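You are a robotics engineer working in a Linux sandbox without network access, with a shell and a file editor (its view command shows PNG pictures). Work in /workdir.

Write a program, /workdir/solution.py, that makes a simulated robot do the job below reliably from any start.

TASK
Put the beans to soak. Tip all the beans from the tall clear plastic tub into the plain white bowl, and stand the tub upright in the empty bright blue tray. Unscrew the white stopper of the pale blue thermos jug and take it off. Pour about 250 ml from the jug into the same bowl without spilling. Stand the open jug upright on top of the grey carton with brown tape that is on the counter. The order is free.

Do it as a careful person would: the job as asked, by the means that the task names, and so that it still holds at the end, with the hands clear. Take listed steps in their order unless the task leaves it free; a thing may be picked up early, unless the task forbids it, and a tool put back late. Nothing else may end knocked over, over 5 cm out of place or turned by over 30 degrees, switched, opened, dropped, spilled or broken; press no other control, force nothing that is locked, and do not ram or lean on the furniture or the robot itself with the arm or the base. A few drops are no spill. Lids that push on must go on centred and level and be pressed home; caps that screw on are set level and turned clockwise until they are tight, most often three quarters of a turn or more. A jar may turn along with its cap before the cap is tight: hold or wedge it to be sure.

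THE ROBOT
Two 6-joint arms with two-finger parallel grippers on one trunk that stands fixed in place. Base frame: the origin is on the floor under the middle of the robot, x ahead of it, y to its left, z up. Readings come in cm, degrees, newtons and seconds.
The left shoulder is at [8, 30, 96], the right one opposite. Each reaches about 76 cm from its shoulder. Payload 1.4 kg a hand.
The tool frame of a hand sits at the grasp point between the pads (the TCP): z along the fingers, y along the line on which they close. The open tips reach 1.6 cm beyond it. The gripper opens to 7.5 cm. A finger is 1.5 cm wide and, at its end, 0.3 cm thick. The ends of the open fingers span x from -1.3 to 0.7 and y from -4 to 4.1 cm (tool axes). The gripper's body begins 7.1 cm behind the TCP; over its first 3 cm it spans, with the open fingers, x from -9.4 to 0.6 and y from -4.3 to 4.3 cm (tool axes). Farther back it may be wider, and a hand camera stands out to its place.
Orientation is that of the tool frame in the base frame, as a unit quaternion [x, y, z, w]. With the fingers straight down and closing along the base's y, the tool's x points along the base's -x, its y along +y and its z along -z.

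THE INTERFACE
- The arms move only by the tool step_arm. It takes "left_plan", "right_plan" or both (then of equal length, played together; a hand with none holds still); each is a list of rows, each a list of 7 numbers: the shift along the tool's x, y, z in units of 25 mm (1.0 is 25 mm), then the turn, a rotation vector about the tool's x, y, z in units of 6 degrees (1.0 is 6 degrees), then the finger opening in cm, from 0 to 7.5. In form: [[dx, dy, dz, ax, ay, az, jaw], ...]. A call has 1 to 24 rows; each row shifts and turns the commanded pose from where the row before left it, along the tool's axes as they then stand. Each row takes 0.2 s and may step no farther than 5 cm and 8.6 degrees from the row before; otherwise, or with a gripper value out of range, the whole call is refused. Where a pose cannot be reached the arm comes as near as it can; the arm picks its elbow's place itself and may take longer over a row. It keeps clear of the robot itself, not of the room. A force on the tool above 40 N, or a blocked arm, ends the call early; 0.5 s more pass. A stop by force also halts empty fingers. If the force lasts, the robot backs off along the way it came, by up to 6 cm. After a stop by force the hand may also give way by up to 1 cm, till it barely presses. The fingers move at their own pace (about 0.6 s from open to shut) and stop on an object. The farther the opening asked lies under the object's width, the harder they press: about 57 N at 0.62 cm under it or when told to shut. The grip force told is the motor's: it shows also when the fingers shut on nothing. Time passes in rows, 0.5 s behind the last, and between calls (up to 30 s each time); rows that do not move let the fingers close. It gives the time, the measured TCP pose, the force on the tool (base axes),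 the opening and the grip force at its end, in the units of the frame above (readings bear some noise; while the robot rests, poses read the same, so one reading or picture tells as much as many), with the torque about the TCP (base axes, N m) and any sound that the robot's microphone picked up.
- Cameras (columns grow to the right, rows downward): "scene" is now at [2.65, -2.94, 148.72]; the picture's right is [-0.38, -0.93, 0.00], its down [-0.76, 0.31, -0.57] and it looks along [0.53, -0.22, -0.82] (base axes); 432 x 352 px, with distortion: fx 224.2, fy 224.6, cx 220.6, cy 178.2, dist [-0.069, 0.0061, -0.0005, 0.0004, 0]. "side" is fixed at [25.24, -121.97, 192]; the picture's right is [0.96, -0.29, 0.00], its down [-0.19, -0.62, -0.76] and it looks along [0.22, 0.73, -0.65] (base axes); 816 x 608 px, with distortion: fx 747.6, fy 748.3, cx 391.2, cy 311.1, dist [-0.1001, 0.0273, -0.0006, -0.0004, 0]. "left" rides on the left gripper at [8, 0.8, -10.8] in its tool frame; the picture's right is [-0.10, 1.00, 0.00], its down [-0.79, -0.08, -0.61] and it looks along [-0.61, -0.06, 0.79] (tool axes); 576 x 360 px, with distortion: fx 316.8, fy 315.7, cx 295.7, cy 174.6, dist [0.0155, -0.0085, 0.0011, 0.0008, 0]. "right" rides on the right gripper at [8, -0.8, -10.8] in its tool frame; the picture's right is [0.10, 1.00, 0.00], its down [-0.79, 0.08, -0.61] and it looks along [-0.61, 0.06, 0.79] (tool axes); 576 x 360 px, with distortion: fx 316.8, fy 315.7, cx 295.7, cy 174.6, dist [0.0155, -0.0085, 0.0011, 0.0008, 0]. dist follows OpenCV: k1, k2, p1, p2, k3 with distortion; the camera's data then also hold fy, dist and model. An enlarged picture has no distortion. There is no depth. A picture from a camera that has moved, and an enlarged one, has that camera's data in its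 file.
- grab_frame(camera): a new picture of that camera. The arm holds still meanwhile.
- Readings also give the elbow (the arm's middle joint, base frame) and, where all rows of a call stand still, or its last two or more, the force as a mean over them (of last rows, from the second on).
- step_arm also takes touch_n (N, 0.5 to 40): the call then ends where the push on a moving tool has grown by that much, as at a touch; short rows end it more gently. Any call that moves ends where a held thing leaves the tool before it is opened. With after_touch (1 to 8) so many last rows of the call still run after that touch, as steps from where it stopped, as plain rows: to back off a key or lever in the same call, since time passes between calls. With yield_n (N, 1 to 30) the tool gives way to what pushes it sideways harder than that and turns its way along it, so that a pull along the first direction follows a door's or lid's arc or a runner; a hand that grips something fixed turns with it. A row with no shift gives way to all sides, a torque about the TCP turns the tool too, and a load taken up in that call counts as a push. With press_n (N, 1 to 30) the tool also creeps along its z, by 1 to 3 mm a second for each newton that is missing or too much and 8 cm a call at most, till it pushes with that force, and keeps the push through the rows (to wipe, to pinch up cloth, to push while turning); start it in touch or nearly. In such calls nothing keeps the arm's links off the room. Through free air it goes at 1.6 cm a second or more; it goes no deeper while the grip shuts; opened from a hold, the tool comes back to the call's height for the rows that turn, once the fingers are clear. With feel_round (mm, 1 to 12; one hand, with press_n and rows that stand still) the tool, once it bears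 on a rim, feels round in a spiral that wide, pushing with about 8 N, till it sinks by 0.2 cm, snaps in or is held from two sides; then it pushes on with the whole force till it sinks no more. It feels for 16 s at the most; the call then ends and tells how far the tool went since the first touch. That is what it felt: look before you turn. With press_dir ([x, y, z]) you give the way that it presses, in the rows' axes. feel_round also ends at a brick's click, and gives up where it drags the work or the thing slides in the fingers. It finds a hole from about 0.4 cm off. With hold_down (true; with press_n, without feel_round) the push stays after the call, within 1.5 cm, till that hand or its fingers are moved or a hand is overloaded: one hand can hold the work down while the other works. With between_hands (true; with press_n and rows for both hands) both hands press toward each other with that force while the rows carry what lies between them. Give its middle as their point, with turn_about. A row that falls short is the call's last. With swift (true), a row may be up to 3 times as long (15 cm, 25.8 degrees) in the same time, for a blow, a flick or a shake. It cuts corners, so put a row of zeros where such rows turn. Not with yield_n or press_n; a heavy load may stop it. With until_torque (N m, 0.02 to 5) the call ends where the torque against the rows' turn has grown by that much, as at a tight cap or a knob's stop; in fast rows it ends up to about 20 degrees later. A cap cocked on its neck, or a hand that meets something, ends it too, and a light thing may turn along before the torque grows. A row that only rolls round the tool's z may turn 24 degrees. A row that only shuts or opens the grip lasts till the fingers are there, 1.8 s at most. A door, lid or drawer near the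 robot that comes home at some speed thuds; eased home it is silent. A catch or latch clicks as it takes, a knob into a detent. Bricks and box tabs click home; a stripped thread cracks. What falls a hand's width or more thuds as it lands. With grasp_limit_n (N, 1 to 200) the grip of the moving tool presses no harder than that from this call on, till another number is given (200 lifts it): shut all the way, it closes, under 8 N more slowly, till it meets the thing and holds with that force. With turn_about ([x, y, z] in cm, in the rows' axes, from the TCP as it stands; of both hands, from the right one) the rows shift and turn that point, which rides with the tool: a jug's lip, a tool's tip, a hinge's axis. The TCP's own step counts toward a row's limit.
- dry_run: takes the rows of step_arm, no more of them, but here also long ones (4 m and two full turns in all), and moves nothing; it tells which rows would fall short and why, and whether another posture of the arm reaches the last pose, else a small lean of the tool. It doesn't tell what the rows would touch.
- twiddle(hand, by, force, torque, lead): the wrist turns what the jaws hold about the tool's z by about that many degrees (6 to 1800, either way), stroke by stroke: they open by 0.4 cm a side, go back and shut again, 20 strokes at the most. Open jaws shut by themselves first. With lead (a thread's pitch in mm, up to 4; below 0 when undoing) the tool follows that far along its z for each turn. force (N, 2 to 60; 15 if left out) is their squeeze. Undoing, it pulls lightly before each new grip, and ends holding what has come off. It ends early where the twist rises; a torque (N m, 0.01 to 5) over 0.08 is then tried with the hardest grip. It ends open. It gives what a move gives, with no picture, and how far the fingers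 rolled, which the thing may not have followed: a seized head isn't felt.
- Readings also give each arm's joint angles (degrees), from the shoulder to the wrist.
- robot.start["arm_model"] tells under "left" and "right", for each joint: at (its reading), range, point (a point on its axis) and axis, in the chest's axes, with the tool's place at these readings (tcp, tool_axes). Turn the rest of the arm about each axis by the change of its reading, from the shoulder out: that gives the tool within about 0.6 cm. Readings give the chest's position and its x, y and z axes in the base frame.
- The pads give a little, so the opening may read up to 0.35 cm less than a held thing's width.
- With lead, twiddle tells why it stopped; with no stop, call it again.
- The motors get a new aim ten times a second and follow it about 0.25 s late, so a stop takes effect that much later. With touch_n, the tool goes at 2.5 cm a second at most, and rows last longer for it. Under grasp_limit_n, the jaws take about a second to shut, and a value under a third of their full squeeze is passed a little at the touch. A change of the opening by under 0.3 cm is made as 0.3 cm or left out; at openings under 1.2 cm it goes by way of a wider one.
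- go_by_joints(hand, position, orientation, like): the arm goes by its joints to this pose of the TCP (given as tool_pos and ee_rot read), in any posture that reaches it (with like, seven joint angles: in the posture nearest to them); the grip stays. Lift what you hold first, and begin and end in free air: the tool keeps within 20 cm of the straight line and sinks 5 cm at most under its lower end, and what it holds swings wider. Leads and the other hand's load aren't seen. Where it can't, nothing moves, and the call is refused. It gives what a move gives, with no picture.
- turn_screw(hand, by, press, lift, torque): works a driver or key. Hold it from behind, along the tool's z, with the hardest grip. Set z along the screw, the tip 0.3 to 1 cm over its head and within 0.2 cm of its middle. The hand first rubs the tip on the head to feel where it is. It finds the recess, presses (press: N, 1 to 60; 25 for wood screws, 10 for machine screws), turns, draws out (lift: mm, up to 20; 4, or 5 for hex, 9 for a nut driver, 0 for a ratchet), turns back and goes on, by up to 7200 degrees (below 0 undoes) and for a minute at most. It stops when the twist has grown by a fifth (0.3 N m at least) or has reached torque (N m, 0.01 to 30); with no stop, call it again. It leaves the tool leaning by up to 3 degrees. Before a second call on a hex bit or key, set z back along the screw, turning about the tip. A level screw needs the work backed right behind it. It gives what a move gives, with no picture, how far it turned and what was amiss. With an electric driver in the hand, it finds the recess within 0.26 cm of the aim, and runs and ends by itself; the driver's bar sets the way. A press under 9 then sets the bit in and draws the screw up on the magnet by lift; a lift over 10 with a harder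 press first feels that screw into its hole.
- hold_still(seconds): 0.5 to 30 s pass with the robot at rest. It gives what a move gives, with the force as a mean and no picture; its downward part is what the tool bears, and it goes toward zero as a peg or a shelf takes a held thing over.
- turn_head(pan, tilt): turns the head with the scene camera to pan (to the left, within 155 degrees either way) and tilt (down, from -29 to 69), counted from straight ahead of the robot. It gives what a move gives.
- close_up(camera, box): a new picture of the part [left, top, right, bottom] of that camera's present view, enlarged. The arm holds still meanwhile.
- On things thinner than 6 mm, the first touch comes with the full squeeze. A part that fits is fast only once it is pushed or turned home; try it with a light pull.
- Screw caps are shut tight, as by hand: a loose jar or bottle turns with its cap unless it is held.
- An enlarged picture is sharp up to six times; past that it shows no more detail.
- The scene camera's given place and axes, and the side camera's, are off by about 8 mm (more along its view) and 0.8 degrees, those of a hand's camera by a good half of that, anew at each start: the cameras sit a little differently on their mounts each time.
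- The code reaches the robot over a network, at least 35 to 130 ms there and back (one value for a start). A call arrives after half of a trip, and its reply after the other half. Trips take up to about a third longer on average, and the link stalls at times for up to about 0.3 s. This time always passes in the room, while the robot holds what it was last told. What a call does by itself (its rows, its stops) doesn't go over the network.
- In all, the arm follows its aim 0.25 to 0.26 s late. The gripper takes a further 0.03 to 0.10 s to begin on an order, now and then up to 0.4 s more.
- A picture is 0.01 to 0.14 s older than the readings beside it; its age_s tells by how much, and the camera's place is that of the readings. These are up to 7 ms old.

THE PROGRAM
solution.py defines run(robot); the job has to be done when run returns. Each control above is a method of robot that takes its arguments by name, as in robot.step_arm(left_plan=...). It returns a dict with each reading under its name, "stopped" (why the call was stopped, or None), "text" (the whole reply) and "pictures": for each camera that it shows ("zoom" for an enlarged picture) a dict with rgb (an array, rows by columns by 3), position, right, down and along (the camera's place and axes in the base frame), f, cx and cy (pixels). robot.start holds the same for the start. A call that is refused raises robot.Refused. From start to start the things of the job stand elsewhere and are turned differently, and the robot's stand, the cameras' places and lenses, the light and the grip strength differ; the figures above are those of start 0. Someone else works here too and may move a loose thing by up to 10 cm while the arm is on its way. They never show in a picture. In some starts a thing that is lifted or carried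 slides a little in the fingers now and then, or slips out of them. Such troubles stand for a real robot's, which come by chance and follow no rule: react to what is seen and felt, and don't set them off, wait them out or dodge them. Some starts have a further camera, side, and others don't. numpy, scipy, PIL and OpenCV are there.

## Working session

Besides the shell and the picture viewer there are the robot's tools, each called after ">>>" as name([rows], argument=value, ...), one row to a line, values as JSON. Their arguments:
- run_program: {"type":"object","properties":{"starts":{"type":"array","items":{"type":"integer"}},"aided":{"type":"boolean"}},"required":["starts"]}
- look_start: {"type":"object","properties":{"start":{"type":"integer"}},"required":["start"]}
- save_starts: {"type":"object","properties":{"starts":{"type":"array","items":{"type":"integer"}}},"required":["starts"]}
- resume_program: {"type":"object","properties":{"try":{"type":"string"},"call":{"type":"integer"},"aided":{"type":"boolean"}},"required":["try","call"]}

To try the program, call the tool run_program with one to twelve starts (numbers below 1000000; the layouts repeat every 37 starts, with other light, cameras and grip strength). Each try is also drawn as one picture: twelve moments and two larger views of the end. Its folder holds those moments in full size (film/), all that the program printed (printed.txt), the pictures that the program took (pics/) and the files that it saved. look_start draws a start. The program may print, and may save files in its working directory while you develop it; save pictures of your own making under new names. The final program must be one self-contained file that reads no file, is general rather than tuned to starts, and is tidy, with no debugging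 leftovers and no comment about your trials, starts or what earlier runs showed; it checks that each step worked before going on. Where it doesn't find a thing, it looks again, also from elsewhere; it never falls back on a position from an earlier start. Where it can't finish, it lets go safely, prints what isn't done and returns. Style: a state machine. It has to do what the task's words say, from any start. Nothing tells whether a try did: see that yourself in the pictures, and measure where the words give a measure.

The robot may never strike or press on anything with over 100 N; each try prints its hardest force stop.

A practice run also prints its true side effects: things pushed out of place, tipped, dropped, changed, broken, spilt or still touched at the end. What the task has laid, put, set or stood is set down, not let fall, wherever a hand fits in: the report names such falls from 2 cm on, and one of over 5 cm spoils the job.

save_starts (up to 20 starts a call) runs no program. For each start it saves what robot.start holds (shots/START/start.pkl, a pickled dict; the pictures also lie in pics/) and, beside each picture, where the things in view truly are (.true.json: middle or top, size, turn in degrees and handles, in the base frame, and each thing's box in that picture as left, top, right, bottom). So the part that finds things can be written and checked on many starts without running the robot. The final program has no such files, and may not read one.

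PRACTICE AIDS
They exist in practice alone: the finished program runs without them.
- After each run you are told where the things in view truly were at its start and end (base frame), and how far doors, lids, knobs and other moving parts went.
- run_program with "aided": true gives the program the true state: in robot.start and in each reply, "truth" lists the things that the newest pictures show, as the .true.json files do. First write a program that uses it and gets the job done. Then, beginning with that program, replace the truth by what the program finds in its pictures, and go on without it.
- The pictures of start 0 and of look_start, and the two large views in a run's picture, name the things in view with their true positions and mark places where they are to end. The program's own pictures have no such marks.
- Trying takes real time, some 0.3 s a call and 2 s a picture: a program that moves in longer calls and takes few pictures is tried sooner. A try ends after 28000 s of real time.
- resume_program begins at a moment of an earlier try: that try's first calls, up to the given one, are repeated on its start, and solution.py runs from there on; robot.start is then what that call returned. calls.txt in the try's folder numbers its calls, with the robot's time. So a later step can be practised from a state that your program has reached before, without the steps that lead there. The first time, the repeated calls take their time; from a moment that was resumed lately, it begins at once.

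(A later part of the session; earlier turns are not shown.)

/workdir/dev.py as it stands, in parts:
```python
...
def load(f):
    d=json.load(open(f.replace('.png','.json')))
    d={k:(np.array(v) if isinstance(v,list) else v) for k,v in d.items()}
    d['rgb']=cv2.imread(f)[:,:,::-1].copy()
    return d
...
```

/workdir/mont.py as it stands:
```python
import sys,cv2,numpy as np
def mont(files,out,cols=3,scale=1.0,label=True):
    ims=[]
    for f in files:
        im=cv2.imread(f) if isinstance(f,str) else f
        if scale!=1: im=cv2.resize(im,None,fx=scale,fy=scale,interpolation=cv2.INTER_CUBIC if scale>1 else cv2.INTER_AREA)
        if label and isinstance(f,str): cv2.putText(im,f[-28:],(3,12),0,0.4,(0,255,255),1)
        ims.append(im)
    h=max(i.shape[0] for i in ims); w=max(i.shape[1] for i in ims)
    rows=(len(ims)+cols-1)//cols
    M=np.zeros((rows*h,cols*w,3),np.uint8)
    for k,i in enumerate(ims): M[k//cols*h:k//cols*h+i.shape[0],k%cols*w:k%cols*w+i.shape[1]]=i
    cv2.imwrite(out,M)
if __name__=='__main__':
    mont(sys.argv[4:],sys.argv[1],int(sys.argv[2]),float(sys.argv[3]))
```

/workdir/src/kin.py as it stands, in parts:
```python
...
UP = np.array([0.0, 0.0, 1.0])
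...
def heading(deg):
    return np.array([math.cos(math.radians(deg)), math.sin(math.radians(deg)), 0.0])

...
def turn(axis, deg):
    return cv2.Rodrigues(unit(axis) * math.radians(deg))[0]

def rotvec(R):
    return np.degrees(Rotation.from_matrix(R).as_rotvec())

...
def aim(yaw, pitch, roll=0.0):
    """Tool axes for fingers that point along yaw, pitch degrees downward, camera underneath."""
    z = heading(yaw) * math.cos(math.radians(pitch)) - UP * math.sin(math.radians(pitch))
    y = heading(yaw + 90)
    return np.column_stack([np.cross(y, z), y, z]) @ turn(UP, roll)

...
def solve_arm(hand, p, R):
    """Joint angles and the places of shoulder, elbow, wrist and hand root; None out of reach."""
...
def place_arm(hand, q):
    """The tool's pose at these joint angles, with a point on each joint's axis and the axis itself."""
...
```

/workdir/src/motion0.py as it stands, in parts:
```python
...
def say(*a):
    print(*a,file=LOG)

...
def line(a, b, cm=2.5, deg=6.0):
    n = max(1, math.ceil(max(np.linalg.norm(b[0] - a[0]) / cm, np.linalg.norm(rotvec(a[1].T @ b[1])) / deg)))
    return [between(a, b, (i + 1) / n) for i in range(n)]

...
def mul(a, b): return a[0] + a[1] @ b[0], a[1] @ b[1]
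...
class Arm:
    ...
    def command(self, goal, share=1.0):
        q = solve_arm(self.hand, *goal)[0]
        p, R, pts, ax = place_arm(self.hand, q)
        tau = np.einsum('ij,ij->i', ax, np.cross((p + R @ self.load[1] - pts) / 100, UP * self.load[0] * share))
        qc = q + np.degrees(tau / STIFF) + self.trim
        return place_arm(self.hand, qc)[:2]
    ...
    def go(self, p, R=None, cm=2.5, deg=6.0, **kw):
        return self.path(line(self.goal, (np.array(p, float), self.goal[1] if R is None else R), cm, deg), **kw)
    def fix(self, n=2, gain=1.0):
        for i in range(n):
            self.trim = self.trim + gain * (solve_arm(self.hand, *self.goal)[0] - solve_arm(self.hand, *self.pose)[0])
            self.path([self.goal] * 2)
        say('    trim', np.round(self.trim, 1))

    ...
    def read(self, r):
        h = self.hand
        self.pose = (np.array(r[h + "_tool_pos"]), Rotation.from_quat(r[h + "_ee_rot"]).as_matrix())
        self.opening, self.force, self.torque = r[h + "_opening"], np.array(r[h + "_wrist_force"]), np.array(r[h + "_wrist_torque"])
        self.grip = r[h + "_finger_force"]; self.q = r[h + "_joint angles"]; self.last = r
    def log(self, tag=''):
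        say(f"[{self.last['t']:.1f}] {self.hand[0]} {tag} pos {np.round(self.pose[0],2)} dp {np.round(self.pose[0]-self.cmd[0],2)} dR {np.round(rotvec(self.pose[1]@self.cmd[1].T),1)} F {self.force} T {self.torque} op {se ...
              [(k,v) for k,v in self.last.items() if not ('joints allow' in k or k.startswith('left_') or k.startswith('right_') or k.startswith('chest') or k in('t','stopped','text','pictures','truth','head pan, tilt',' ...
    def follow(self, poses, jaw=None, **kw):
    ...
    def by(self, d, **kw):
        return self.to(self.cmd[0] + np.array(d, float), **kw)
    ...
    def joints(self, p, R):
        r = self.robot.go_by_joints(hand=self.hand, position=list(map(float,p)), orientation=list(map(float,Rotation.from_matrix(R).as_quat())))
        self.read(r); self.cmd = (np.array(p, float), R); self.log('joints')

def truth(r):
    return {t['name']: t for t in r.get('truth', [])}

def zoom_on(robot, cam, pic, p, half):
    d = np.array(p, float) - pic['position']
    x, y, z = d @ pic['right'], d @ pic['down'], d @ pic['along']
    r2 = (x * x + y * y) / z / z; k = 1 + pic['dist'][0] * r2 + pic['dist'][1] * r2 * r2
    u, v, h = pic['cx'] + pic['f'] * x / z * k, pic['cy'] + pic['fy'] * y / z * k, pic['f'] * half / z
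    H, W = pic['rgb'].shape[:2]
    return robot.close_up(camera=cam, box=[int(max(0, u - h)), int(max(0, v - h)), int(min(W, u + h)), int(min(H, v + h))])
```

```bash
cd /workdir; D=$(ls -d runs/* | tail -1); sed -e 's/stop None \[\]//' $D/log.txt | grep -v ' jaw ' | cut -c1-175 | sed -n '9,13p;30,200p'
```

```text
[15.3] l relax pos [43.96 11.71 95.87] dp [-0.1  -0.11 -0.01] dR [ 0.9  0.2 -0.6] F [ 2.4 -0.8  0.4] T [ 0.3  -0.11  0.11] op 1.66 g 57.0 q [ 45.    9.7 133.5 -31.4 150.4  15.
[16.3] l relax pos [43.99 11.66 95.9 ] dp [ 0.01 -0.07  0.03] dR [ 0.3  0.1 -0.4] F [ 1.7 -1.6  0.8] T [ 0.32 -0.13  0.16] op 1.66 g 56.8 q [ 45.    9.7 133.5 -31.7 150.1  14.
[17.3] l relax pos [44.   11.57 95.94] dp [ 0.01 -0.1   0.05] dR [ 0.5  0.1 -0.5] F [ 1.4 -0.7  1. ] T [ 0.37 -0.08  0.1 ] op 1.66 g 56.4 q [ 45.    9.7 133.5 -31.9 149.8  13.
   gripped {'centre': [45.3, 3.4, 97.1], 'yaw': 106.0, 'tilt': 1, 'foot_top_z': [84.9, 109.4]}
   gripped {'centre': [46.1, 0.7, 109.4], 'yaw': 106.0, 'tilt': 1, 'foot_top_z': [107.0, 111.7]}
[78.8] r pos [ 46.5   0.8 112. ] err [0.1  0.05 0.15] [ 0.3 -0.7  0.5] F [-4.2 -7.1 -4.7] T [-0.01 -0.05  0.11] op 5.46 q [ 46.9   7.5  95.6   3.9 123.3   9.7]  
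[83.6] r pos [ 47.    0.3 112.5] err [ 0.95 -0.71  0.68] [ 0.3 -2.9 -1.9] F [-8.8 -2.6 -3.2] T [-0.12 -0.06 -0.11] op 3.67 q [ 20.2  28.9  58.9  45.   22.4 -43.5]  
[85.0] r pos [ 46.6   1.  115.4] err [0.48 0.01 0.22] [ 0.1 -1.5 -0.6] F [-7.1 -0.9 -5.1] T [-0.03 -0.16 -0.08] op 3.67 q [ 21.1  34.3  42.7  57.   21.9 -43.4]  
   off {'centre': [46.1, 3.8, 97.2], 'yaw': 115.0, 'tilt': 1, 'foot_top_z': [84.8, 109.5]}
   off {'centre': [46.8, 2.3, 113.0], 'yaw': -44.0, 'tilt': 3, 'foot_top_z': [110.5, 115.5]}
[87.3] r pos [ 46.6   1.  117.7] err [ 0.4   0.1  -0.54] [-0.3  0.3  0.3] F [8.4 2.7 4.3] T [-0.08  0.05  0.09] op 3.67 q [28.6  9.8 78.8 19.3 59.6 -9.1]  
[90.2] r pos [ 38.2 -24.7 118.2] err [0.24 0.26 0.2 ] [-0.3 -0.4  0.5] F [1.7 1.8 2.8] T [ 0.02 -0.06 -0.05] op 3.67 q [  0.3 -31.9 111.6  26.   70.6  -5.7]  
[92.8] r pos [ 32.1 -44.  117.8] err [ 0.07  0.   -0.25] [-0.3 -0.1  1. ] F [-0.8  1.  -2.8] T [-0.05 -0.02  0.04] op 3.67 q [-27.5 -27.1  97.1  49.8  91.4   0.6]  
[95.2] r pos [ 32.9 -44.2  97.3] err [-0.12 -0.15  0.33] [-0.2 -0.1  0.6] F [-0.1 -1.4  2.2] T [0.05 0.11 0.05] op 3.67 q [-26.7 -34.8 149.1   5.6  92.3   1.2]  
   near {'centre': [33.1, -44.3, 95.0], 'yaw': -168.0, 'tilt': 16, 'foot_top_z': [91.8, 98.1]}
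[98.4] r pos [ 24.9 -60.1 117.8] err [-0.09 -0.13 -0.16] [-0.3 -0.2 -0.1] F [ 0.4  3.5 -5.7] T [-0.07 -0.07 -0.08] op 3.67 q [-66.8 -13.4  88.2  47.7  67.1 -14.1]  
   before {'centre': [46.1, 3.8, 97.2], 'yaw': 115.0, 'tilt': 1, 'foot_top_z': [84.9, 109.4]}
G (array([-10.92950985,   1.38049754,  10.94      ]), array([[-0.11138426, -0.98322409,  0.14444351],
       [-0.16757445,  0.16184922,  0.97248323],
       [-0.97954701,  0.08411428, -0.18279069]]))
[99.5] l pos [43.9 11.5 96.1] err [-0.13 -0.06  0.13] [0.4 0.1 0. ] F [ 2.1 -0.8 -5. ] T [ 0.54 -0.27  0.03] op 1.62 q [ 45.3   9.6 133.4 -31.6 150.3  13.5]  
[100.5] l pos [43.9 11.5 96.1] err [-0.12 -0.1   0.18] [0.2 0.  0.1] F [-1.   1.8 -7.6] T [ 0.64 -0.1  -0.01] op 1.62 q [ 45.3   9.5 133.3 -31.5 150.3  13.7]  
[101.5] l pos [43.9 11.5 96.2] err [-0.08 -0.07  0.22] [-0.1 -0.2  0.2] F [ 1.6 -2.2 -9.3] T [0.84 0.07 0.1 ] op 1.62 q [ 45.2   9.4 133.3 -31.5 150.3  13.9]  
[102.6] l pos [43.9 11.4 96.2] err [-0.12 -0.13  0.25] [-0.3 -0.3  0.2] F [-3.4  4.6 -9.8] T [0.91 0.26 0.03] op 1.62 q [ 45.4   9.4 133.3 -31.3 150.3  14.1]  
[104.4] l pos [ 43.5  11.8 100.4] err [-0.46  0.21 -1.55] [ 2.7  2.9 -0.6] F [  0.9   0.5 -15. ] T [0.97 0.32 0.09] op 1.64 q [ 45.2   2.9 126.7 -14.3 149.5  13.6]  
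   lift {'centre': [45.7, 3.9, 100.6], 'yaw': 114.0, 'tilt': 5, 'foot_top_z': [87.7, 113.6]}
[105.5] l pos [ 43.9  11.6 101.3] err [-0.14  0.07 -0.65] [ 1.7  1.5 -0.5] F [ -0.1   0.7 -15.3] T [1.11 0.45 0.  ] op 1.64 q [ 45.1   2.6 126.  -15.3 149.6  13.3]  
[106.5] l pos [ 44.   11.6 101.8] err [ 0.   -0.02 -0.11] [ 0.8  0.3 -0.1] F [  0.5   0.6 -14. ] T [ 1.18  0.54 -0.06] op 1.64 q [ 45.1   2.3 126.  -16.7 150.   13.2]  
    trim [-0.2 -1.3 -0.7 -3.6  0.8  0.8]
   lift {'centre': [46.1, 3.6, 102.5], 'yaw': 114.0, 'tilt': 1, 'foot_top_z': [90.1, 114.8]}
[110.6] l STOP pos [55.85 -1.4  98.61] dp [ -1.78   2.38 -21.32] dR [31.8 26.5  0.9] F [-4.1  1.  -4.8] T [ 0.61 -0.22  0.02] op 1.62 g 57.5 q [ 36.7  28.6  93.4 -10.6 104.7  
[110.6] l pos [55.8 -1.4 98.6] err [-1.89  2.18 -4.13] [9.9 6.9 0.6] F [-4.1  1.  -4.8] T [ 0.61 -0.22  0.02] op 1.62 q [ 36.7  28.6  93.4 -10.6 104.7  -6.1]  stopped in row 1
[113.3] l STOP pos [ 58.46  -3.48 104.97] dp [  1.35   0.69 -19.75] dR [27.6 21.3  1.8] F [ -0.8  -1.9 -11.4] T [ 0.77 -1.47 -0.23] op 1.64 g 56.5 q [ 35.5  29.2  92.8 -27.5 1
[113.3] l pos [ 58.5  -3.5 105. ] err [0.72 0.1  2.23] [-3.8 -5.1 -1.4] F [ -0.8  -1.9 -11.4] T [ 0.77 -1.47 -0.23] op 1.64 q [ 35.5  29.2  92.8 -27.5 100.3  -2.7]  stopped in
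    trim [ -0.3  -0.1  -3.2 -12.9  -1.    4.4]
   over {'centre': [52.2, -10.3, 103.7], 'yaw': 58.0, 'tilt': 1, 'foot_top_z': [91.5, 116.0]}
[117.5] l STOP pos [ 55.93  -3.36 116.25] dp [ -0.38   3.03 -12.45] dR [19.2 14.2  2.5] F [ 1.3 -2.  -7.4] T [ 0.55 -0.64  0.12] op 1.64 g 57.4 q [ 42.5  23.8  79.9 -13.8 116.
[117.5] l pos [ 55.9  -3.4 116.2] err [-0.99  3.28  7.27] [-12.1 -10.2   1.6] F [ 1.3 -2.  -7.4] T [ 0.55 -0.64  0.12] op 1.64 q [ 42.5  23.8  79.9 -13.8 116.2 -26.7]  stopped
[119.5] l STOP pos [ 58.04  -8.71 111.05] dp [  0.18   0.96 -12.03] dR [20.2 14.   0.8] F [ 2.3 -2.6 -9.3] T [ 0.52 -1.01  0.07] op 1.62 g 57.4 q [ 44.9  39.8  57.7   3.6 116.
[119.5] l pos [ 58.   -8.7 111. ] err [ 1.12 -2.07  2.07] [-3.2 -2.5 -0.4] F [ 2.3 -2.6 -9.3] T [ 0.52 -1.01  0.07] op 1.62 q [ 44.9  39.8  57.7   3.6 116.5 -28.1]  stopped in
    trim [  1.    7.9 -12.   -1.6  -0.7   3. ]
  theta 30 {'centre': [51.1, -14.4, 105.7], 'yaw': 46.0, 'tilt': 31, 'foot_top_z': [89.4, 122.0], 'handles': [[56.4, -8.9, 109.1]]}
[122.7] l STOP pos [ 55.94 -13.19 109.86] dp [  0.3    0.04 -11.53] dR [17.9 11.7  0.3] F [ 1.7 -3.8 -9.8] T [ 0.33 -0.97  0.09] op 1.62 g 57.3 q [ 52.   51.8  41.   10.4 128.
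[122.7] l pos [ 55.9 -13.2 109.9] err [ 0.32 -1.71 -0.05] [-3.5 -2.3  0.2] F [ 1.7 -3.8 -9.8] T [ 0.33 -0.97  0.09] op 1.62 q [ 52.   51.8  41.   10.4 128.7 -44.8]  stopped in
[124.6] l STOP pos [ 55.01 -12.29 107.54] dp [ -0.59  -0.03 -13.86] dR [18.3 13.8 -1. ] F [ 1.  -2.9 -9.5] T [ 0.27 -0.97  0.14] op 1.64 g 57.0 q [ 51.9  47.9  49.5  10.9 127.
[124.6] l pos [ 55.  -12.3 107.5] err [-0.61 -0.81 -2.37] [-0.6  1.5 -0.9] F [ 1.  -2.9 -9.5] T [ 0.27 -0.97  0.14] op 1.64 q [ 51.9  47.9  49.5  10.9 127.1 -43.7]  stopped in
    trim [ 0.3  5.3 -9.2  0.7 -1.4  2.5]
  theta 50 {'centre': [48.5, -16.7, 101.6], 'yaw': 40.0, 'tilt': 51, 'foot_top_z': [85.1, 118.1], 'handles': [[53.2, -12.6, 107.1]]}
[127.3] l STOP pos [ 54.87 -10.99 111.04] dp [ -0.16   1.36 -10.2 ] dR [14.5 10.6  1.3] F [  0.7  -1.3 -10.6] T [ 0.18 -0.87  0.12] op 1.62 g 56.7 q [ 52.6  47.3  47.1  10.7 1
[127.3] l pos [ 54.9 -11.  111. ] err [-0.54  1.27  0.24] [-2.3 -1.2  1.5] F [  0.7  -1.3 -10.6] T [ 0.18 -0.87  0.12] op 1.62 q [ 52.6  47.3  47.1  10.7 132.7 -53.7]  stopped
[129.3] l STOP pos [ 55.22 -13.05 108.77] dp [  0.15  -0.25 -12.01] dR [14.4 12.1 -0.5] F [ 1.9 -3.3 -9.5] T [ 0.12 -0.91  0.13] op 1.62 g 57.6 q [ 53.1  53.4  38.8  16.  130.
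[129.3] l pos [ 55.2 -13.  108.8] err [-0.19 -0.79 -2.03] [-0.9  1.4 -1.1] F [ 1.9 -3.3 -9.5] T [ 0.12 -0.91  0.13] op 1.62 q [ 53.1  53.4  38.8  16.  130.4 -53.1]  stopped in
    trim [  0.5   9.7 -17.7   6.1  -2.2   1.7]
  theta 60 {'centre': [49.3, -16.6, 101.4], 'yaw': 36.0, 'tilt': 60, 'foot_top_z': [85.6, 117.2], 'handles': [[53.5, -13.3, 107.8]]}
[131.1] l pos [ 54.3 -12.6 117.1] err [-0.88  0.34  5.81] [-10.7  -8.   -0.5] F [  8.5 -11.6  -6.8] T [ 0.21 -0.29 -0.03] op 1.62 q [ 54.3  49.3  38.6   5.1 134.  -61. ]  
[132.3] l pos [ 54.3 -12.3 114.2] err [-0.93  0.65  2.94] [-5.7 -4.1 -0.3] F [ 4.4 -6.9 -7.3] T [ 0.19 -0.39  0.08] op 1.62 q [ 54.1  49.1  41.4   9.2 134.  -60.6]  
    trim [  0.1  16.6 -27.4  18.4  -2.2   1.9]
  theta 66 {'centre': [49.4, -16.0, 107.3], 'yaw': 47.0, 'tilt': 62, 'foot_top_z': [92.0, 122.5], 'handles': [[52.4, -12.5, 114.3]]}
```

```bash
cd /workdir; D=$(ls -d runs/* | tail -1); grep -m2 'l pos.*stopped' $D/log.txt | cut -c150-; python3 - <<E
import pickle
R=pickle.load(open('$D/rec.pkl','rb'))
for r in R:
    if r['r']['stopped']: print(r['r']['t'], r['r']['stopped']); 
print([r for r in R if r['r']['stopped']][0]['r']['text'][:900])
E
tail -22 $D/calls.txt | tr '\n' ';'; ls $D/pics | grep png | tr '\n' ' '
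```

```text
7  -6.1]  stopped in row 14 (left hand): the arm was blocked; the commanded pose is now the measured one
5 100.3  -2.7]  stopped in row 8 (left hand): the arm was blocked; the commanded pose is now the measured one
110.6 stopped in row 14 (left hand): the arm was blocked; the commanded pose is now the measured one
113.3 stopped in row 8 (left hand): the arm was blocked; the commanded pose is now the measured one
117.5 stopped in row 15 (left hand): the arm was blocked; the commanded pose is now the measured one
119.5 stopped in row 4 (left hand): the arm was blocked; the commanded pose is now the measured one
122.7 stopped in row 9 (left hand): the arm was blocked; the commanded pose is now the measured one
124.6 stopped in row 4 (left hand): the arm was blocked; the commanded pose is now the measured one
127.3 stopped in row 7 (left hand): the arm was blocked; the commanded pose is now the measured one
129.3 stopped in row 4 (left hand): the arm was blocked; the commanded pose is now the measured one
t: 110.6
left_tool_pos: [55.85, -1.4, 98.61]
left_ee_rot: [0.232, 0.789, -0.046, 0.567]
left_wrist_force: [-4.1, 1.0, -4.8]
left_wrist_torque: [0.61, -0.22, 0.02]
left_opening: 1.62
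left_finger_force: 57.5
left_joint angles: [36.7, 28.6, 0.0, 93.4, -10.6, 104.7, -6.1]
left_elbow: [17.71, 21.2, 119.2]
right_tool_pos: [24.93, -60.16, 117.85]
right_ee_rot: [0.296, 0.813, -0.173, 0.471]
right_wrist_force: [-0.1, 0.0, -1.0]
right_wrist_torque: [0.0, -0.06, 0.0]
right_opening: 3.67
right_finger_force: 56.2
right_joint angles: [-66.7, -13.4, 0.0, 88.1, 47.7, 67.1, -14.1]
right_elbow: [4.41, -26.2, 121.7]
left joints allow a turn about the tool's z of: [110.0, -120.0]
chest position: [0.0, -0.04, 96.01]
chest axes: [[1.0, 0.0, -0.0001], [0.0, 1.0, 0.0001], [0.0001, -0.0001, 1.0]]
head pan, tilt: [-22.0, 54.9]
stops so far: 1
stopped in row 14 (left hand): the arm was blocked; the commanded pose 
61 105.5 s step_arm;62 106.5 s step_arm;63 106.6 s grab_frame;64 110.6 s step_arm;65 113.3 s step_arm;66 113.4 s grab_frame;67 117.5 s step_arm;68 119.5 s step_arm;69 119.6 s close_up;70 119.7 s grab_frame;71 122.7 s step_arm;72 124.6 s step_arm;73 124.7 s close_up;74 124.8 s grab_frame;75 127.3 s step_arm;76 129.3 s step_arm;77 129.4 s close_up;78 129.5 s grab_frame;79 131.1 s step_arm;80 132.3 s step_arm;81 132.4 s close_up;82 132.5 s grab_frame;000_left.png 000_right.png 000_scene.png 000_side.png 014_side.png 057_right.png 058_side.png 062_zoom.png 063_zoom.png 067_side.png 069_side.png 076_side.png 080_side.png 084_side.png 088_zoom.png 089_left.png 092_zoom.png 093_left.png 097_zoom.png 098_left.png 101_zoom.png 102_left.png 
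```

```bash
cd /workdir; python3 - <<'E'
from dev import *
R=pickle.load(open('runs/008_start0/rec.pkl','rb'))
for r in R:
    x=r['r']
    if r['hand']=='left' and x['t']>99:
        p=np.array(x['left_tool_pos']); Rm=Rotation.from_quat(x['left_ee_rot']).as_matrix()
        q=np.delete(x['left_joint angles'],2); s=solve_arm('left',*r['cmd'])
        _,_,pts,ax=place_arm('left',q)
        tau=np.einsum('ij,ij->i',ax,np.cross((p-pts)/100,x['left_wrist_force'])+np.array(x['left_wrist_torque']))
        print(x['t'],'STOP' if x['stopped'] else '    ','lag',np.round(np.linalg.norm(p-r['cmd'][0]),1),np.round(np.linalg.norm(rotvec(Rm@r['cmd'][1].T)),1),'dq',np.round(q-s[0],1) if s else None,'tau',np.round(tau,2))
E
python3 mont.py pics/m1.png 4 0.7 runs/008_start0/pics/0{62,63,88,92,97}_zoom.png runs/008_start0/pics/101_zoom.png runs/008_start0/pics/{057_right,102_left}.png
```

```text
99.5      lag 2.2 7.0 dq [ 0.3  0.9  0.9  3.6  0.1 -1.7] tau [-0.12  2.08  1.33  0.68 -0.2  -0.35]
100.5      lag 4.5 13.4 dq [ 0.3  1.9  1.7  7.1 -0.4 -2.9] tau [-0.49  3.26  3.44  1.64  0.1  -0.64]
101.5      lag 6.8 19.7 dq [ 0.2  2.8  2.6 10.4 -0.9 -4.2] tau [ 0.44  4.17  3.07  1.67 -0.56 -0.65]
102.6      lag 8.3 23.9 dq [ 0.4  3.5  3.2 12.9 -1.2 -4.9] tau [-1.14  4.53  5.58  2.76  0.5  -1.12]
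104.4      lag 10.3 28.6 dq [ 0.2  4.6  4.4 14.7 -2.  -5.4] tau [-0.44  6.53  6.26  2.89 -0.55 -0.9 ]
105.5      lag 11.0 30.9 dq [ 0.3  5.1  4.3 16.1 -2.3 -5.9] tau [-0.25  6.85  6.81  3.25 -0.54 -1.11]
106.5      lag 11.2 31.7 dq [ 0.3  5.3  4.4 16.  -2.2 -6.6] tau [-0.26  6.52  6.39  3.17 -0.53 -1.24]
110.6 STOP lag 21.5 41.4 dq [ 0.3  4.9  7.  26.1  1.6 -9.8] tau [ 0.77  2.81  3.1   1.65  0.07 -0.53]
113.3 STOP lag 19.8 34.9 dq [ -0.8   4.3   8.9  18.4  -1.  -10. ] tau [ 1.49  6.15  4.58  1.88 -0.48 -1.21]
117.5 STOP lag 12.8 24.1 dq [-1.5 -6.4 19.8  7.9  0.4 -4.8] tau [ 0.44  4.61  3.27  1.4  -0.18 -0.5 ]
119.5 STOP lag 12.1 24.6 dq [-0.3  1.6  6.5 14.   0.4 -4.9] tau [ 0.39  5.96  3.68  1.26 -0.24 -0.5 ]
122.7 STOP lag 11.5 21.4 dq [-0.1  0.5 11.9  7.6  0.3 -2.3] tau [ 1.07  6.38  3.68  1.06 -0.59 -0.1 ]
124.6 STOP lag 13.9 22.9 dq [ 0.4 -0.9 17.6  5.8 -0.6 -0.7] tau [ 0.86  5.79  3.42  0.96 -0.4  -0.05]
127.3 STOP lag 10.3 18.0 dq [-0.5 -6.9 24.8 -0.   0.8 -0.1] tau [ 0.23  6.22  3.9   1.2  -0.28  0.15]
129.3 STOP lag 12.0 18.8 dq [-0.1 -5.2 25.  -0.1 -0.7  1.3] tau [ 0.68  5.92  3.31  0.77 -0.56  0.14]
131.1      lag 3.3 4.0 dq [ 0.1 -5.  14.7 -5.8  0.3 -0.2] tau [ 2.01  7.17  3.33  0.69 -2.11  0.2 ]
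132.3      lag 1.5 1.0 dq [ 0.2 -2.6  7.8 -4.1  0.4  0. ] tau [ 1.39  5.84  2.97  0.7  -1.22  0.12]
```

View /workdir/pics/m1.png

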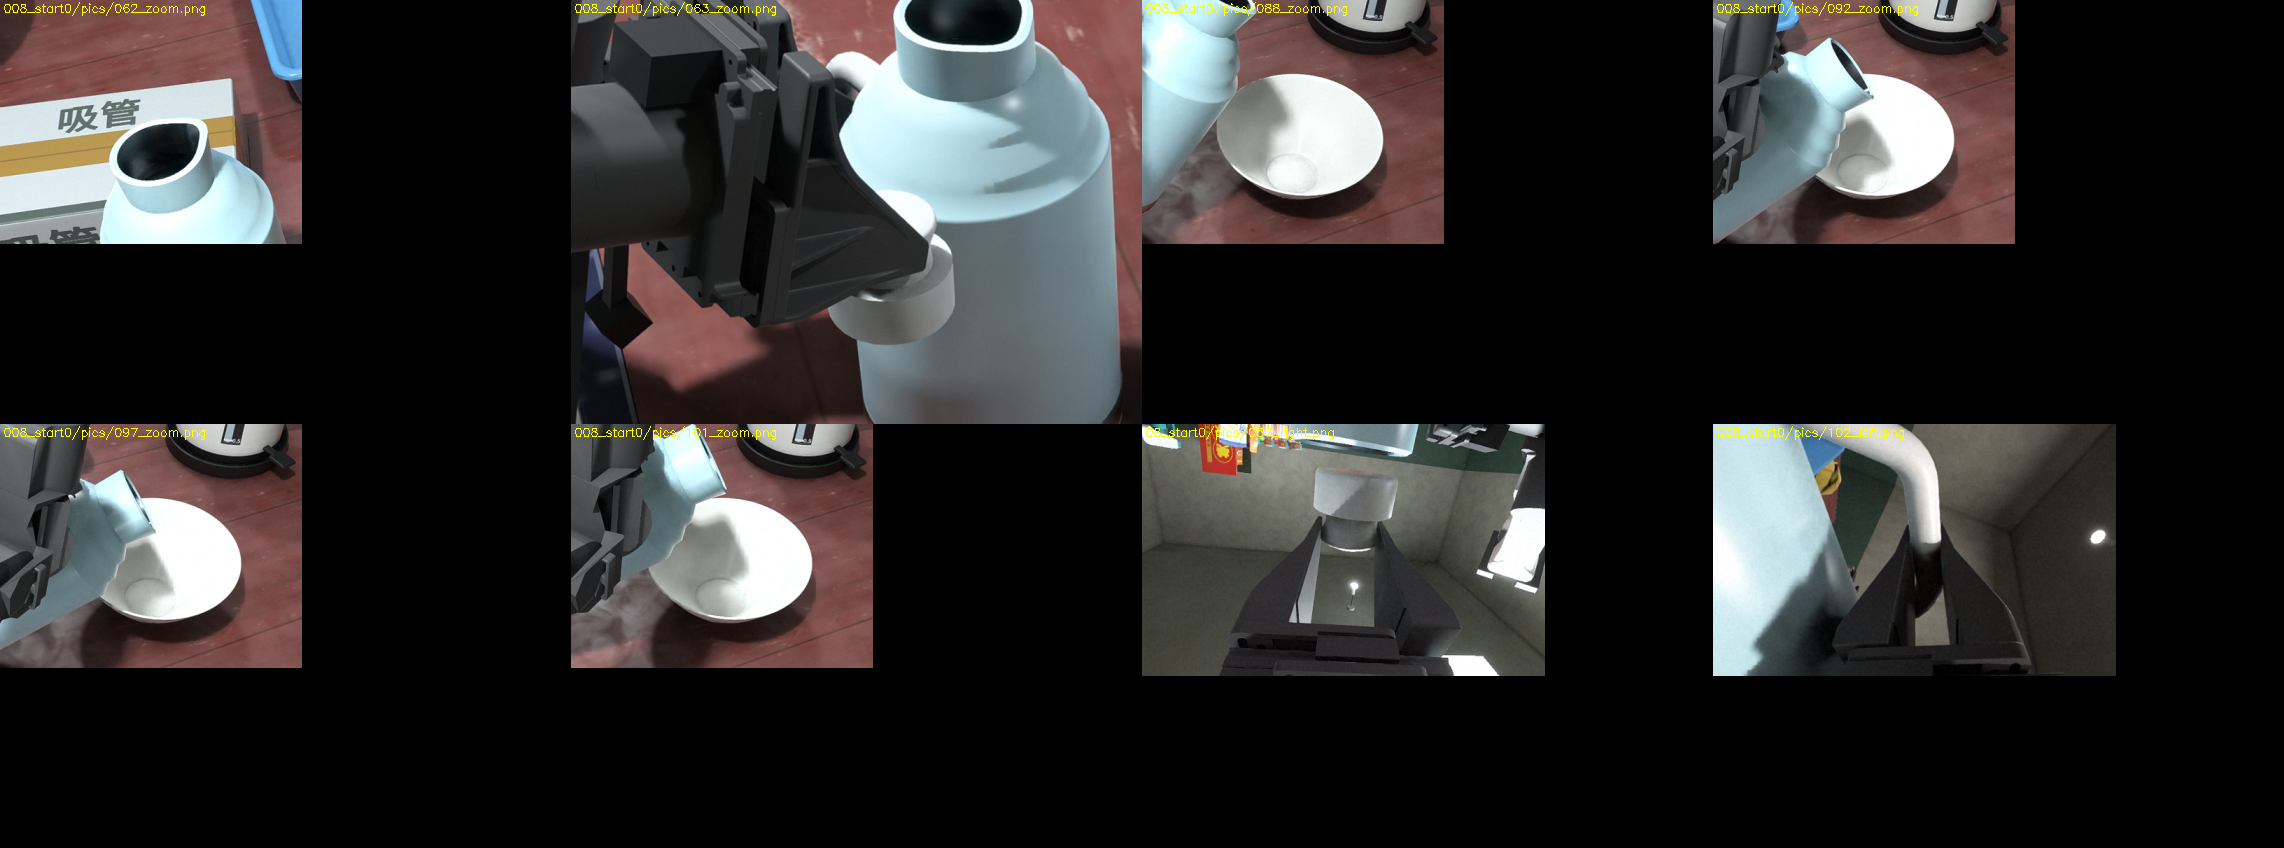

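```bash
cd /workdir; cat > /tmp/t.py <<'E'
import os; os.chdir('/tmp')
exec(open('/workdir/src/kin.py').read()+open('/workdir/src/motion0.py').read())
Rr=pickle.load(open('/workdir/runs/008_start0/rec.pkl','rb'))
r=[r for r in Rr if r['r']['t']==106.5][0]; r0=[r for r in Rr if r['r']['t']==104.4][0]
class Rb: start=r['r']
L=Arm(Rb,'left'); L.cmd=r['cmd']; L.load=r['load']; L.trim=np.array([-0.2,-1.3,-0.7,-3.6,0.8,0.8])
G=(np.array([-10.92950985,1.38049754,10.94]),np.array([[-0.11138426,-0.98322409,0.14444351],[-0.16757445,0.16184922,0.97248323],[-0.97954701,0.08411428,-0.18279069]]))
bowl=np.array([48.4,-33.1,85]); yaw=-105
Rj=turn(UP,yaw); xy=bowl-heading(yaw)*16
goal=mul((np.array([xy[0],xy[1],116])-Rj@[4,0,24.2],Rj),G)
for i,g in enumerate(line(L.pose,goal,1.5,4)):
    c=L.command(g); print(i+1,np.round(g[0],1),round(np.linalg.norm(c[0]-g[0]),1),round(np.linalg.norm(rotvec(c[1]@g[1].T)),1),np.round(solve_arm('left',*g)[0]-solve_arm('left',*c)[0],1))
print(repr(r['cmd']),repr(r['load']))
E
python3 /tmp/t.py
```

```text
1 [ 45.   10.5 101.9] 11.6 31.1 [ 0.2  5.1  4.4 16.2 -2.2 -6.1]
2 [ 46.    9.4 102. ] 12.2 31.3 [ 0.2  5.2  4.4 16.4 -1.9 -6.1]
3 [ 46.9   8.3 102. ] 12.7 31.5 [ 0.2  5.3  4.5 16.7 -1.7 -6.1]
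4 [ 47.9   7.2 102.1] 13.3 31.6 [ 0.2  5.4  4.5 16.9 -1.5 -6.1]
5 [ 48.9   6.1 102.2] 13.8 31.6 [ 0.2  5.5  4.5 17.  -1.3 -6.1]
6 [ 49.9   5.1 102.2] 14.3 31.6 [ 0.2  5.6  4.5 17.1 -1.1 -6.1]
7 [ 50.9   4.  102.3] 14.8 31.5 [ 0.2  5.7  4.6 17.2 -1.  -6.1]
8 [ 51.9   2.9 102.4] 15.3 31.4 [ 0.2  5.8  4.6 17.2 -0.8 -6.1]
9 [ 52.8   1.8 102.4] 15.7 31.2 [ 0.2  5.8  4.6 17.2 -0.7 -6.1]
10 [ 53.8   0.7 102.5] 16.1 31.0 [ 0.2  5.9  4.6 17.2 -0.6 -6.1]
11 [ 54.8  -0.3 102.5] 16.4 30.7 [ 0.2  6.   4.6 17.1 -0.5 -6.1]
12 [ 55.8  -1.4 102.6] 16.7 30.3 [ 0.2  6.1  4.6 17.  -0.4 -6.1]
13 [ 56.8  -2.5 102.7] 17.0 29.9 [ 0.2  6.1  4.6 16.9 -0.3 -6.1]
14 [ 57.7  -3.6 102.7] 17.2 29.4 [ 0.2  6.2  4.6 16.7 -0.2 -6.1]
(array([ 45.47829044,  10.53428558, 112.85477537]), array([[ 0.14793959, -0.26422296,  0.9530478 ],
       [-0.36927638,  0.87919914,  0.30107115],
       [-0.91746871, -0.39647838,  0.03249706]])) (11, array([  2.90679128, -11.00603291,   0.91304835]))
```

```bash
cd /workdir; cat > e6.py <<'E'
def run(robot):
    L=Arm(robot,'left') if 'left_tool_pos' in robot.start else None
    if L is None:
        robot.start.update(robot.hold_still(seconds=.5)); L=Arm(robot,'left')
    L.cmd=(np.array([45.47829044,10.53428558,112.85477537]),np.array([[0.14793959,-0.26422296,0.9530478],[-0.36927638,0.87919914,0.30107115],[-0.91746871,-0.39647838,0.03249706]]))
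    L.load=(11,np.array([2.90679128,-11.00603291,0.91304835])); L.trim=np.array([-0.2,-1.3,-0.7,-3.6,0.8,0.8]); L.jaw=0
    G=(np.array([-10.92950985,1.38049754,10.94]),np.array([[-0.11138426,-0.98322409,0.14444351],[-0.16757445,0.16184922,0.97248323],[-0.97954701,0.08411428,-0.18279069]]))
    bowl=np.array([48.4,-33.1,85]); yaw=-105
    def lip(theta,yaw,xy,z):
        Rj=turn(UP,yaw)@turn([0,1,0],theta)
        return mul((np.array([xy[0],xy[1],z])-Rj@[4,0,24.2],Rj),G)
    def lag(): say('    lag',round(np.linalg.norm(L.cmd[0]-L.pose[0]),1),round(np.linalg.norm(rotvec(L.cmd[1]@L.pose[1].T)),1))
    path=line(L.pose,lip(0,yaw,bowl-heading(yaw)*16,116),1.5,4)
    for i in range(0,len(path),2):
        r=L.path(path[i:i+2]); lag()
        if r['stopped']: return
    sc=robot.grab_frame(camera='scene')['pictures']['scene']
    def look(th):
        r=zoom_on(robot,'scene',sc,bowl+UP*8,14); say('  theta',th,{k:v for k,v in truth(r).get('thermos jug',{}).items() if k not in ('name','size')})
    look(0)
    P=lambda t: lip(t,yaw,bowl-heading(yaw)*np.interp(t,[0,50],[16,4]),np.interp(t,[0,30,50,70,90],[116,113,107,102,99.5]))
    for t in range(6,61,6):
        r=L.path([P(t-3),P(t)]); lag()
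        if r['stopped']: return
        if t%18==0: L.fix(1,.7); look(t)
    for t in range(62,85,2):
        r=L.path([P(t)]); lag()
        if r['stopped']: return
        look(t)
E
cat src/kin.py src/motion0.py e6.py > solution.py
```

```text
(no output)
```

>>> resume_program(try="008_start0", call=62, aided=true)

```text
start 0: the program ran to its end; ended at 110 s after 3 calls; force stops 0; side effects: thermos/cap is still touched; thermos is still touched; picture: runs/009_start0/film.png
truly, at the start (base frame, cm): bean tub middle [39.2, -58.2, 90.5], turned 23.0 degrees; noodle bowl middle [48.4, -33.1, 89.2], turned -16.0 degrees; blue tray top [86.9, -23.8, 85.3], turned 86.0 degrees; thermos jug middle [45.4, 3.0, 97.1], turned 108.0 degrees; spare straw carton middle [67.1, 8.0, 89.5], turned -101.0 degrees; bag drawer middle [50.7, 54.0, 70.5], slid to 0.0 (shut 0.0, open 33.0); sponge middle [62.0, 53.0, 86.6]; tool drawer middle [50.6, -53.8, 70.4], slid to 0.0 (shut 0.0, open 33.0); stock drawer middle [50.6, 2.7, 70.4], slid to 0.0 (shut 0.0, open 33.0); thermos stopper middle [46.3, 0.2, 109.3], turned 108.0 degrees; kettle switch middle [61.6, -60.2, 88.8], turned to 0.0 degrees (shut 0.0, open 14.0)
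truly, at the end (base frame, cm): bean tub middle [39.2, -58.2, 90.5], turned 23.0 degrees; noodle bowl middle [48.4, -33.1, 89.2], turned -16.0 degrees; blue tray top [86.9, -23.8, 85.3], turned 86.0 degrees; thermos jug middle [47.2, -1.4, 98.6], turned 94.0 degrees; spare straw carton middle [67.1, 8.0, 89.5], turned -101.0 degrees; thermos stopper middle [25.2, -59.9, 115.3], turned -179.0 degrees; stock drawer middle [50.6, 2.7, 70.4], slid to 0.0 (shut 0.0, open 33.0)
truly, parts that move: bag drawer slides from 0 (shut) to 330 (open) mm: 0 at the start, 0 to 0 on the way, 0 at the end; tool drawer slides from 0 (shut) to 330 (open) mm: 0 at the start, 0 to 0 on the way, 0 at the end; stock drawer slides from 0 (shut) to 330 (open) mm: 0 at the start, 0 to 0 on the way, 0 at the end; kettle switch turns from 0 (shut) to 14 (open) degrees: 0 at the start, 0 to 0 on the way, 0 at the end; kettle lid turns from 0 (shut) to 82 (open) degrees: -0 at the start, -0 to -0 on the way, -0 at the end
```

```bash
cd /workdir; D=$(ls -d runs/* | tail -1); sed -e 's/stop None \[\]//' $D/log.txt | grep -v ' jaw ' | cut -c1-215
```

```text
[107.5] l pos [ 45.7   9.5 103.4] err [-0.21  0.09  1.43] [-0.8 -1.3  0.5] F [ -8.    6.5 -13.7] T [1.11 0.29 0.07] op 1.64 q [ 44.4   4.  122.6 -20.  144.5   9. ]  
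    lag 10.8 29.9
[108.6] l pos [ 47.4   7.4 103.2] err [-0.53  0.19  1.14] [ 0.  -0.8  0.6] F [ -6.2   5.  -12.3] T [1.22 0.32 0.06] op 1.64 q [ 43.5   7.2 119.7 -22.  138.3   5.8]  
    lag 12.2 31.1
[110.1] l STOP pos [47.77  7.07 99.12] dp [ -3.     2.7  -17.36] dR [34.  27.7 -1.2] F [-1.8  1.3 -4.1] T [0.5  0.05 0.04] op 1.62 g 57.1 q [ 42.   11.2 117.6 -14.7 131.3   0.8] stop stopped in row 2 (left hand): th
[110.1] l pos [47.8  7.1 99.1] err [-2.11  2.01 -3.08] [ 9.9  7.3 -0.1] F [-1.8  1.3 -4.1] T [0.5  0.05 0.04] op 1.62 q [ 42.   11.2 117.6 -14.7 131.3   0.8]  stopped in row 2 (left hand): the arm was blocked; the c
    lag 0.0 0.0
```

```bash
cd /workdir; cat > e7.py <<'E'
def run(robot):
    L=Arm(robot,'left')
    def lag(): say('    lag',round(np.linalg.norm(L.cmd[0]-L.pose[0]),1),round(np.linalg.norm(rotvec(L.cmd[1]@L.pose[1].T)),1),np.round(solve_arm('left',*L.cmd)[0]-np.delete(L.q,2),1))
    for p,R in (([60,36,86.8],aim(5,45)),([48,36,86.8],aim(5,35))):
        L.load=(0,np.zeros(3)); L.joints(np.array(p)+UP*8,R); L.goal=L.cmd
        L.go(p,R,jaw=0)
        def cmd(f):
            L.load=(-f,np.zeros(3)); return L.command((np.array(p)-UP*.5,R))
        for f in range(4,36,1):
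            if np.linalg.norm(cmd(f)[0]-p)<9.5: continue
            r=L.follow(line(L.cmd,cmd(f),4,7)); L.log(f'f {f}'); lag()
            if r['stopped']: break
        L.by([0,0,5])
        L.load=(0,np.zeros(3)); L.joints(np.array(p)+UP*5,R); L.goal=L.cmd; L.go(p,R)
        a=L.cmd; b=cmd(f+4)
        r=L.follow(line(a,b,4,7)+[b]*10+line(b,a,4,7)); L.log('down-hold-up'); say(len(line(a,b,4,7)),np.linalg.norm(a[0]-b[0]))
        L.by([0,0,5])
E
cat src/kin.py src/motion0.py e7.py > solution.py
```

```text
(no output)
```

>>> run_program(starts=[0], aided=true)

```text
start 0: the program ran to its end; ended at 42 s after 39 calls; force stops 1, the hardest at 44 N; side effects: none; picture: runs/010_start0/film.png
truly, at the start (base frame, cm): bean tub middle [39.2, -58.2, 90.5], turned 23.0 degrees; noodle bowl middle [48.4, -33.1, 89.2], turned -16.0 degrees; blue tray top [86.9, -23.8, 85.3], turned 86.0 degrees; thermos jug middle [45.4, 3.0, 97.1], turned 108.0 degrees; spare straw carton middle [67.1, 8.0, 89.5], turned -101.0 degrees; bag drawer middle [50.7, 54.0, 70.5], slid to 0.0 (shut 0.0, open 33.0); sponge middle [62.0, 53.0, 86.6]; tool drawer middle [50.6, -53.8, 70.4], slid to 0.0 (shut 0.0, open 33.0); stock drawer middle [50.6, 2.7, 70.4], slid to 0.0 (shut 0.0, open 33.0); thermos stopper middle [46.3, 0.2, 109.3], turned 108.0 degrees; kettle switch middle [61.6, -60.2, 88.8], turned to 0.0 degrees (shut 0.0, open 14.0)
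truly, at the end (base frame, cm): bean tub middle [39.2, -58.2, 90.5], turned 23.0 degrees; noodle bowl middle [48.4, -33.1, 89.2], turned -16.0 degrees; blue tray top [86.9, -23.8, 85.3], turned 86.0 degrees; thermos jug middle [45.4, 3.0, 97.1], turned 108.0 degrees; spare straw carton middle [67.1, 8.0, 89.5], turned -101.0 degrees; sponge middle [62.0, 53.0, 86.6]; bag drawer middle [50.7, 54.0, 70.5], slid to 0.0 (shut 0.0, open 33.0); tool drawer middle [50.6, -53.8, 70.4], slid to 0.0 (shut 0.0, open 33.0); kettle switch middle [61.6, -60.2, 88.8], turned to 0.0 degrees (shut 0.0, open 14.0); stock drawer middle [50.6, 2.7, 70.4], slid to 0.0 (shut 0.0, open 33.0); thermos stopper middle [46.3, 0.2, 109.3], turned 108.0 degrees; large preserved egg middle [49.3, 75.8, 92.5], turned 85.0 degrees; delivery note middle [50.8, 75.7, 85.0], its own corners [[44.6, 82.7, 85.0], [44.6, 68.7, 85.0], [57.1, 68.7, 85.1], [57.1, 82.7, 85.0]], 100% lying open; power key middle [63.5, 72.0, 91.2], slid to -0.0 (shut 0.0, open 0.2); large preserved egg middle [55.0, 75.3, 92.5], turned 85.0 degrees; small preserved egg middle [53.7, 76.6, 87.2], turned -90.0 degrees
truly, parts that move: bag drawer slides from 0 (shut) to 330 (open) mm: 0 at the start, 0 to 0 on the way, 0 at the end; tool drawer slides from 0 (shut) to 330 (open) mm: 0 at the start, 0 to 0 on the way, 0 at the end; stock drawer slides from 0 (shut) to 330 (open) mm: 0 at the start, 0 to 0 on the way, 0 at the end; kettle switch turns from 0 (shut) to 14 (open) degrees: 0 at the start, 0 to 0 on the way, 0 at the end; power key slides from 0 (shut) to 2 (open) mm: -0 at the start, -0 to -0 on the way, -0 at the end; spray bottle trigger turns from 0 (shut) to 20 (open) degrees: -0 at the start, -0 to -0 on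 the way, -0 at the end; zero key slides from 0 (shut) to 2 (open) mm: -0 at the start, -0 to -0 on the way, -0 at the end
```

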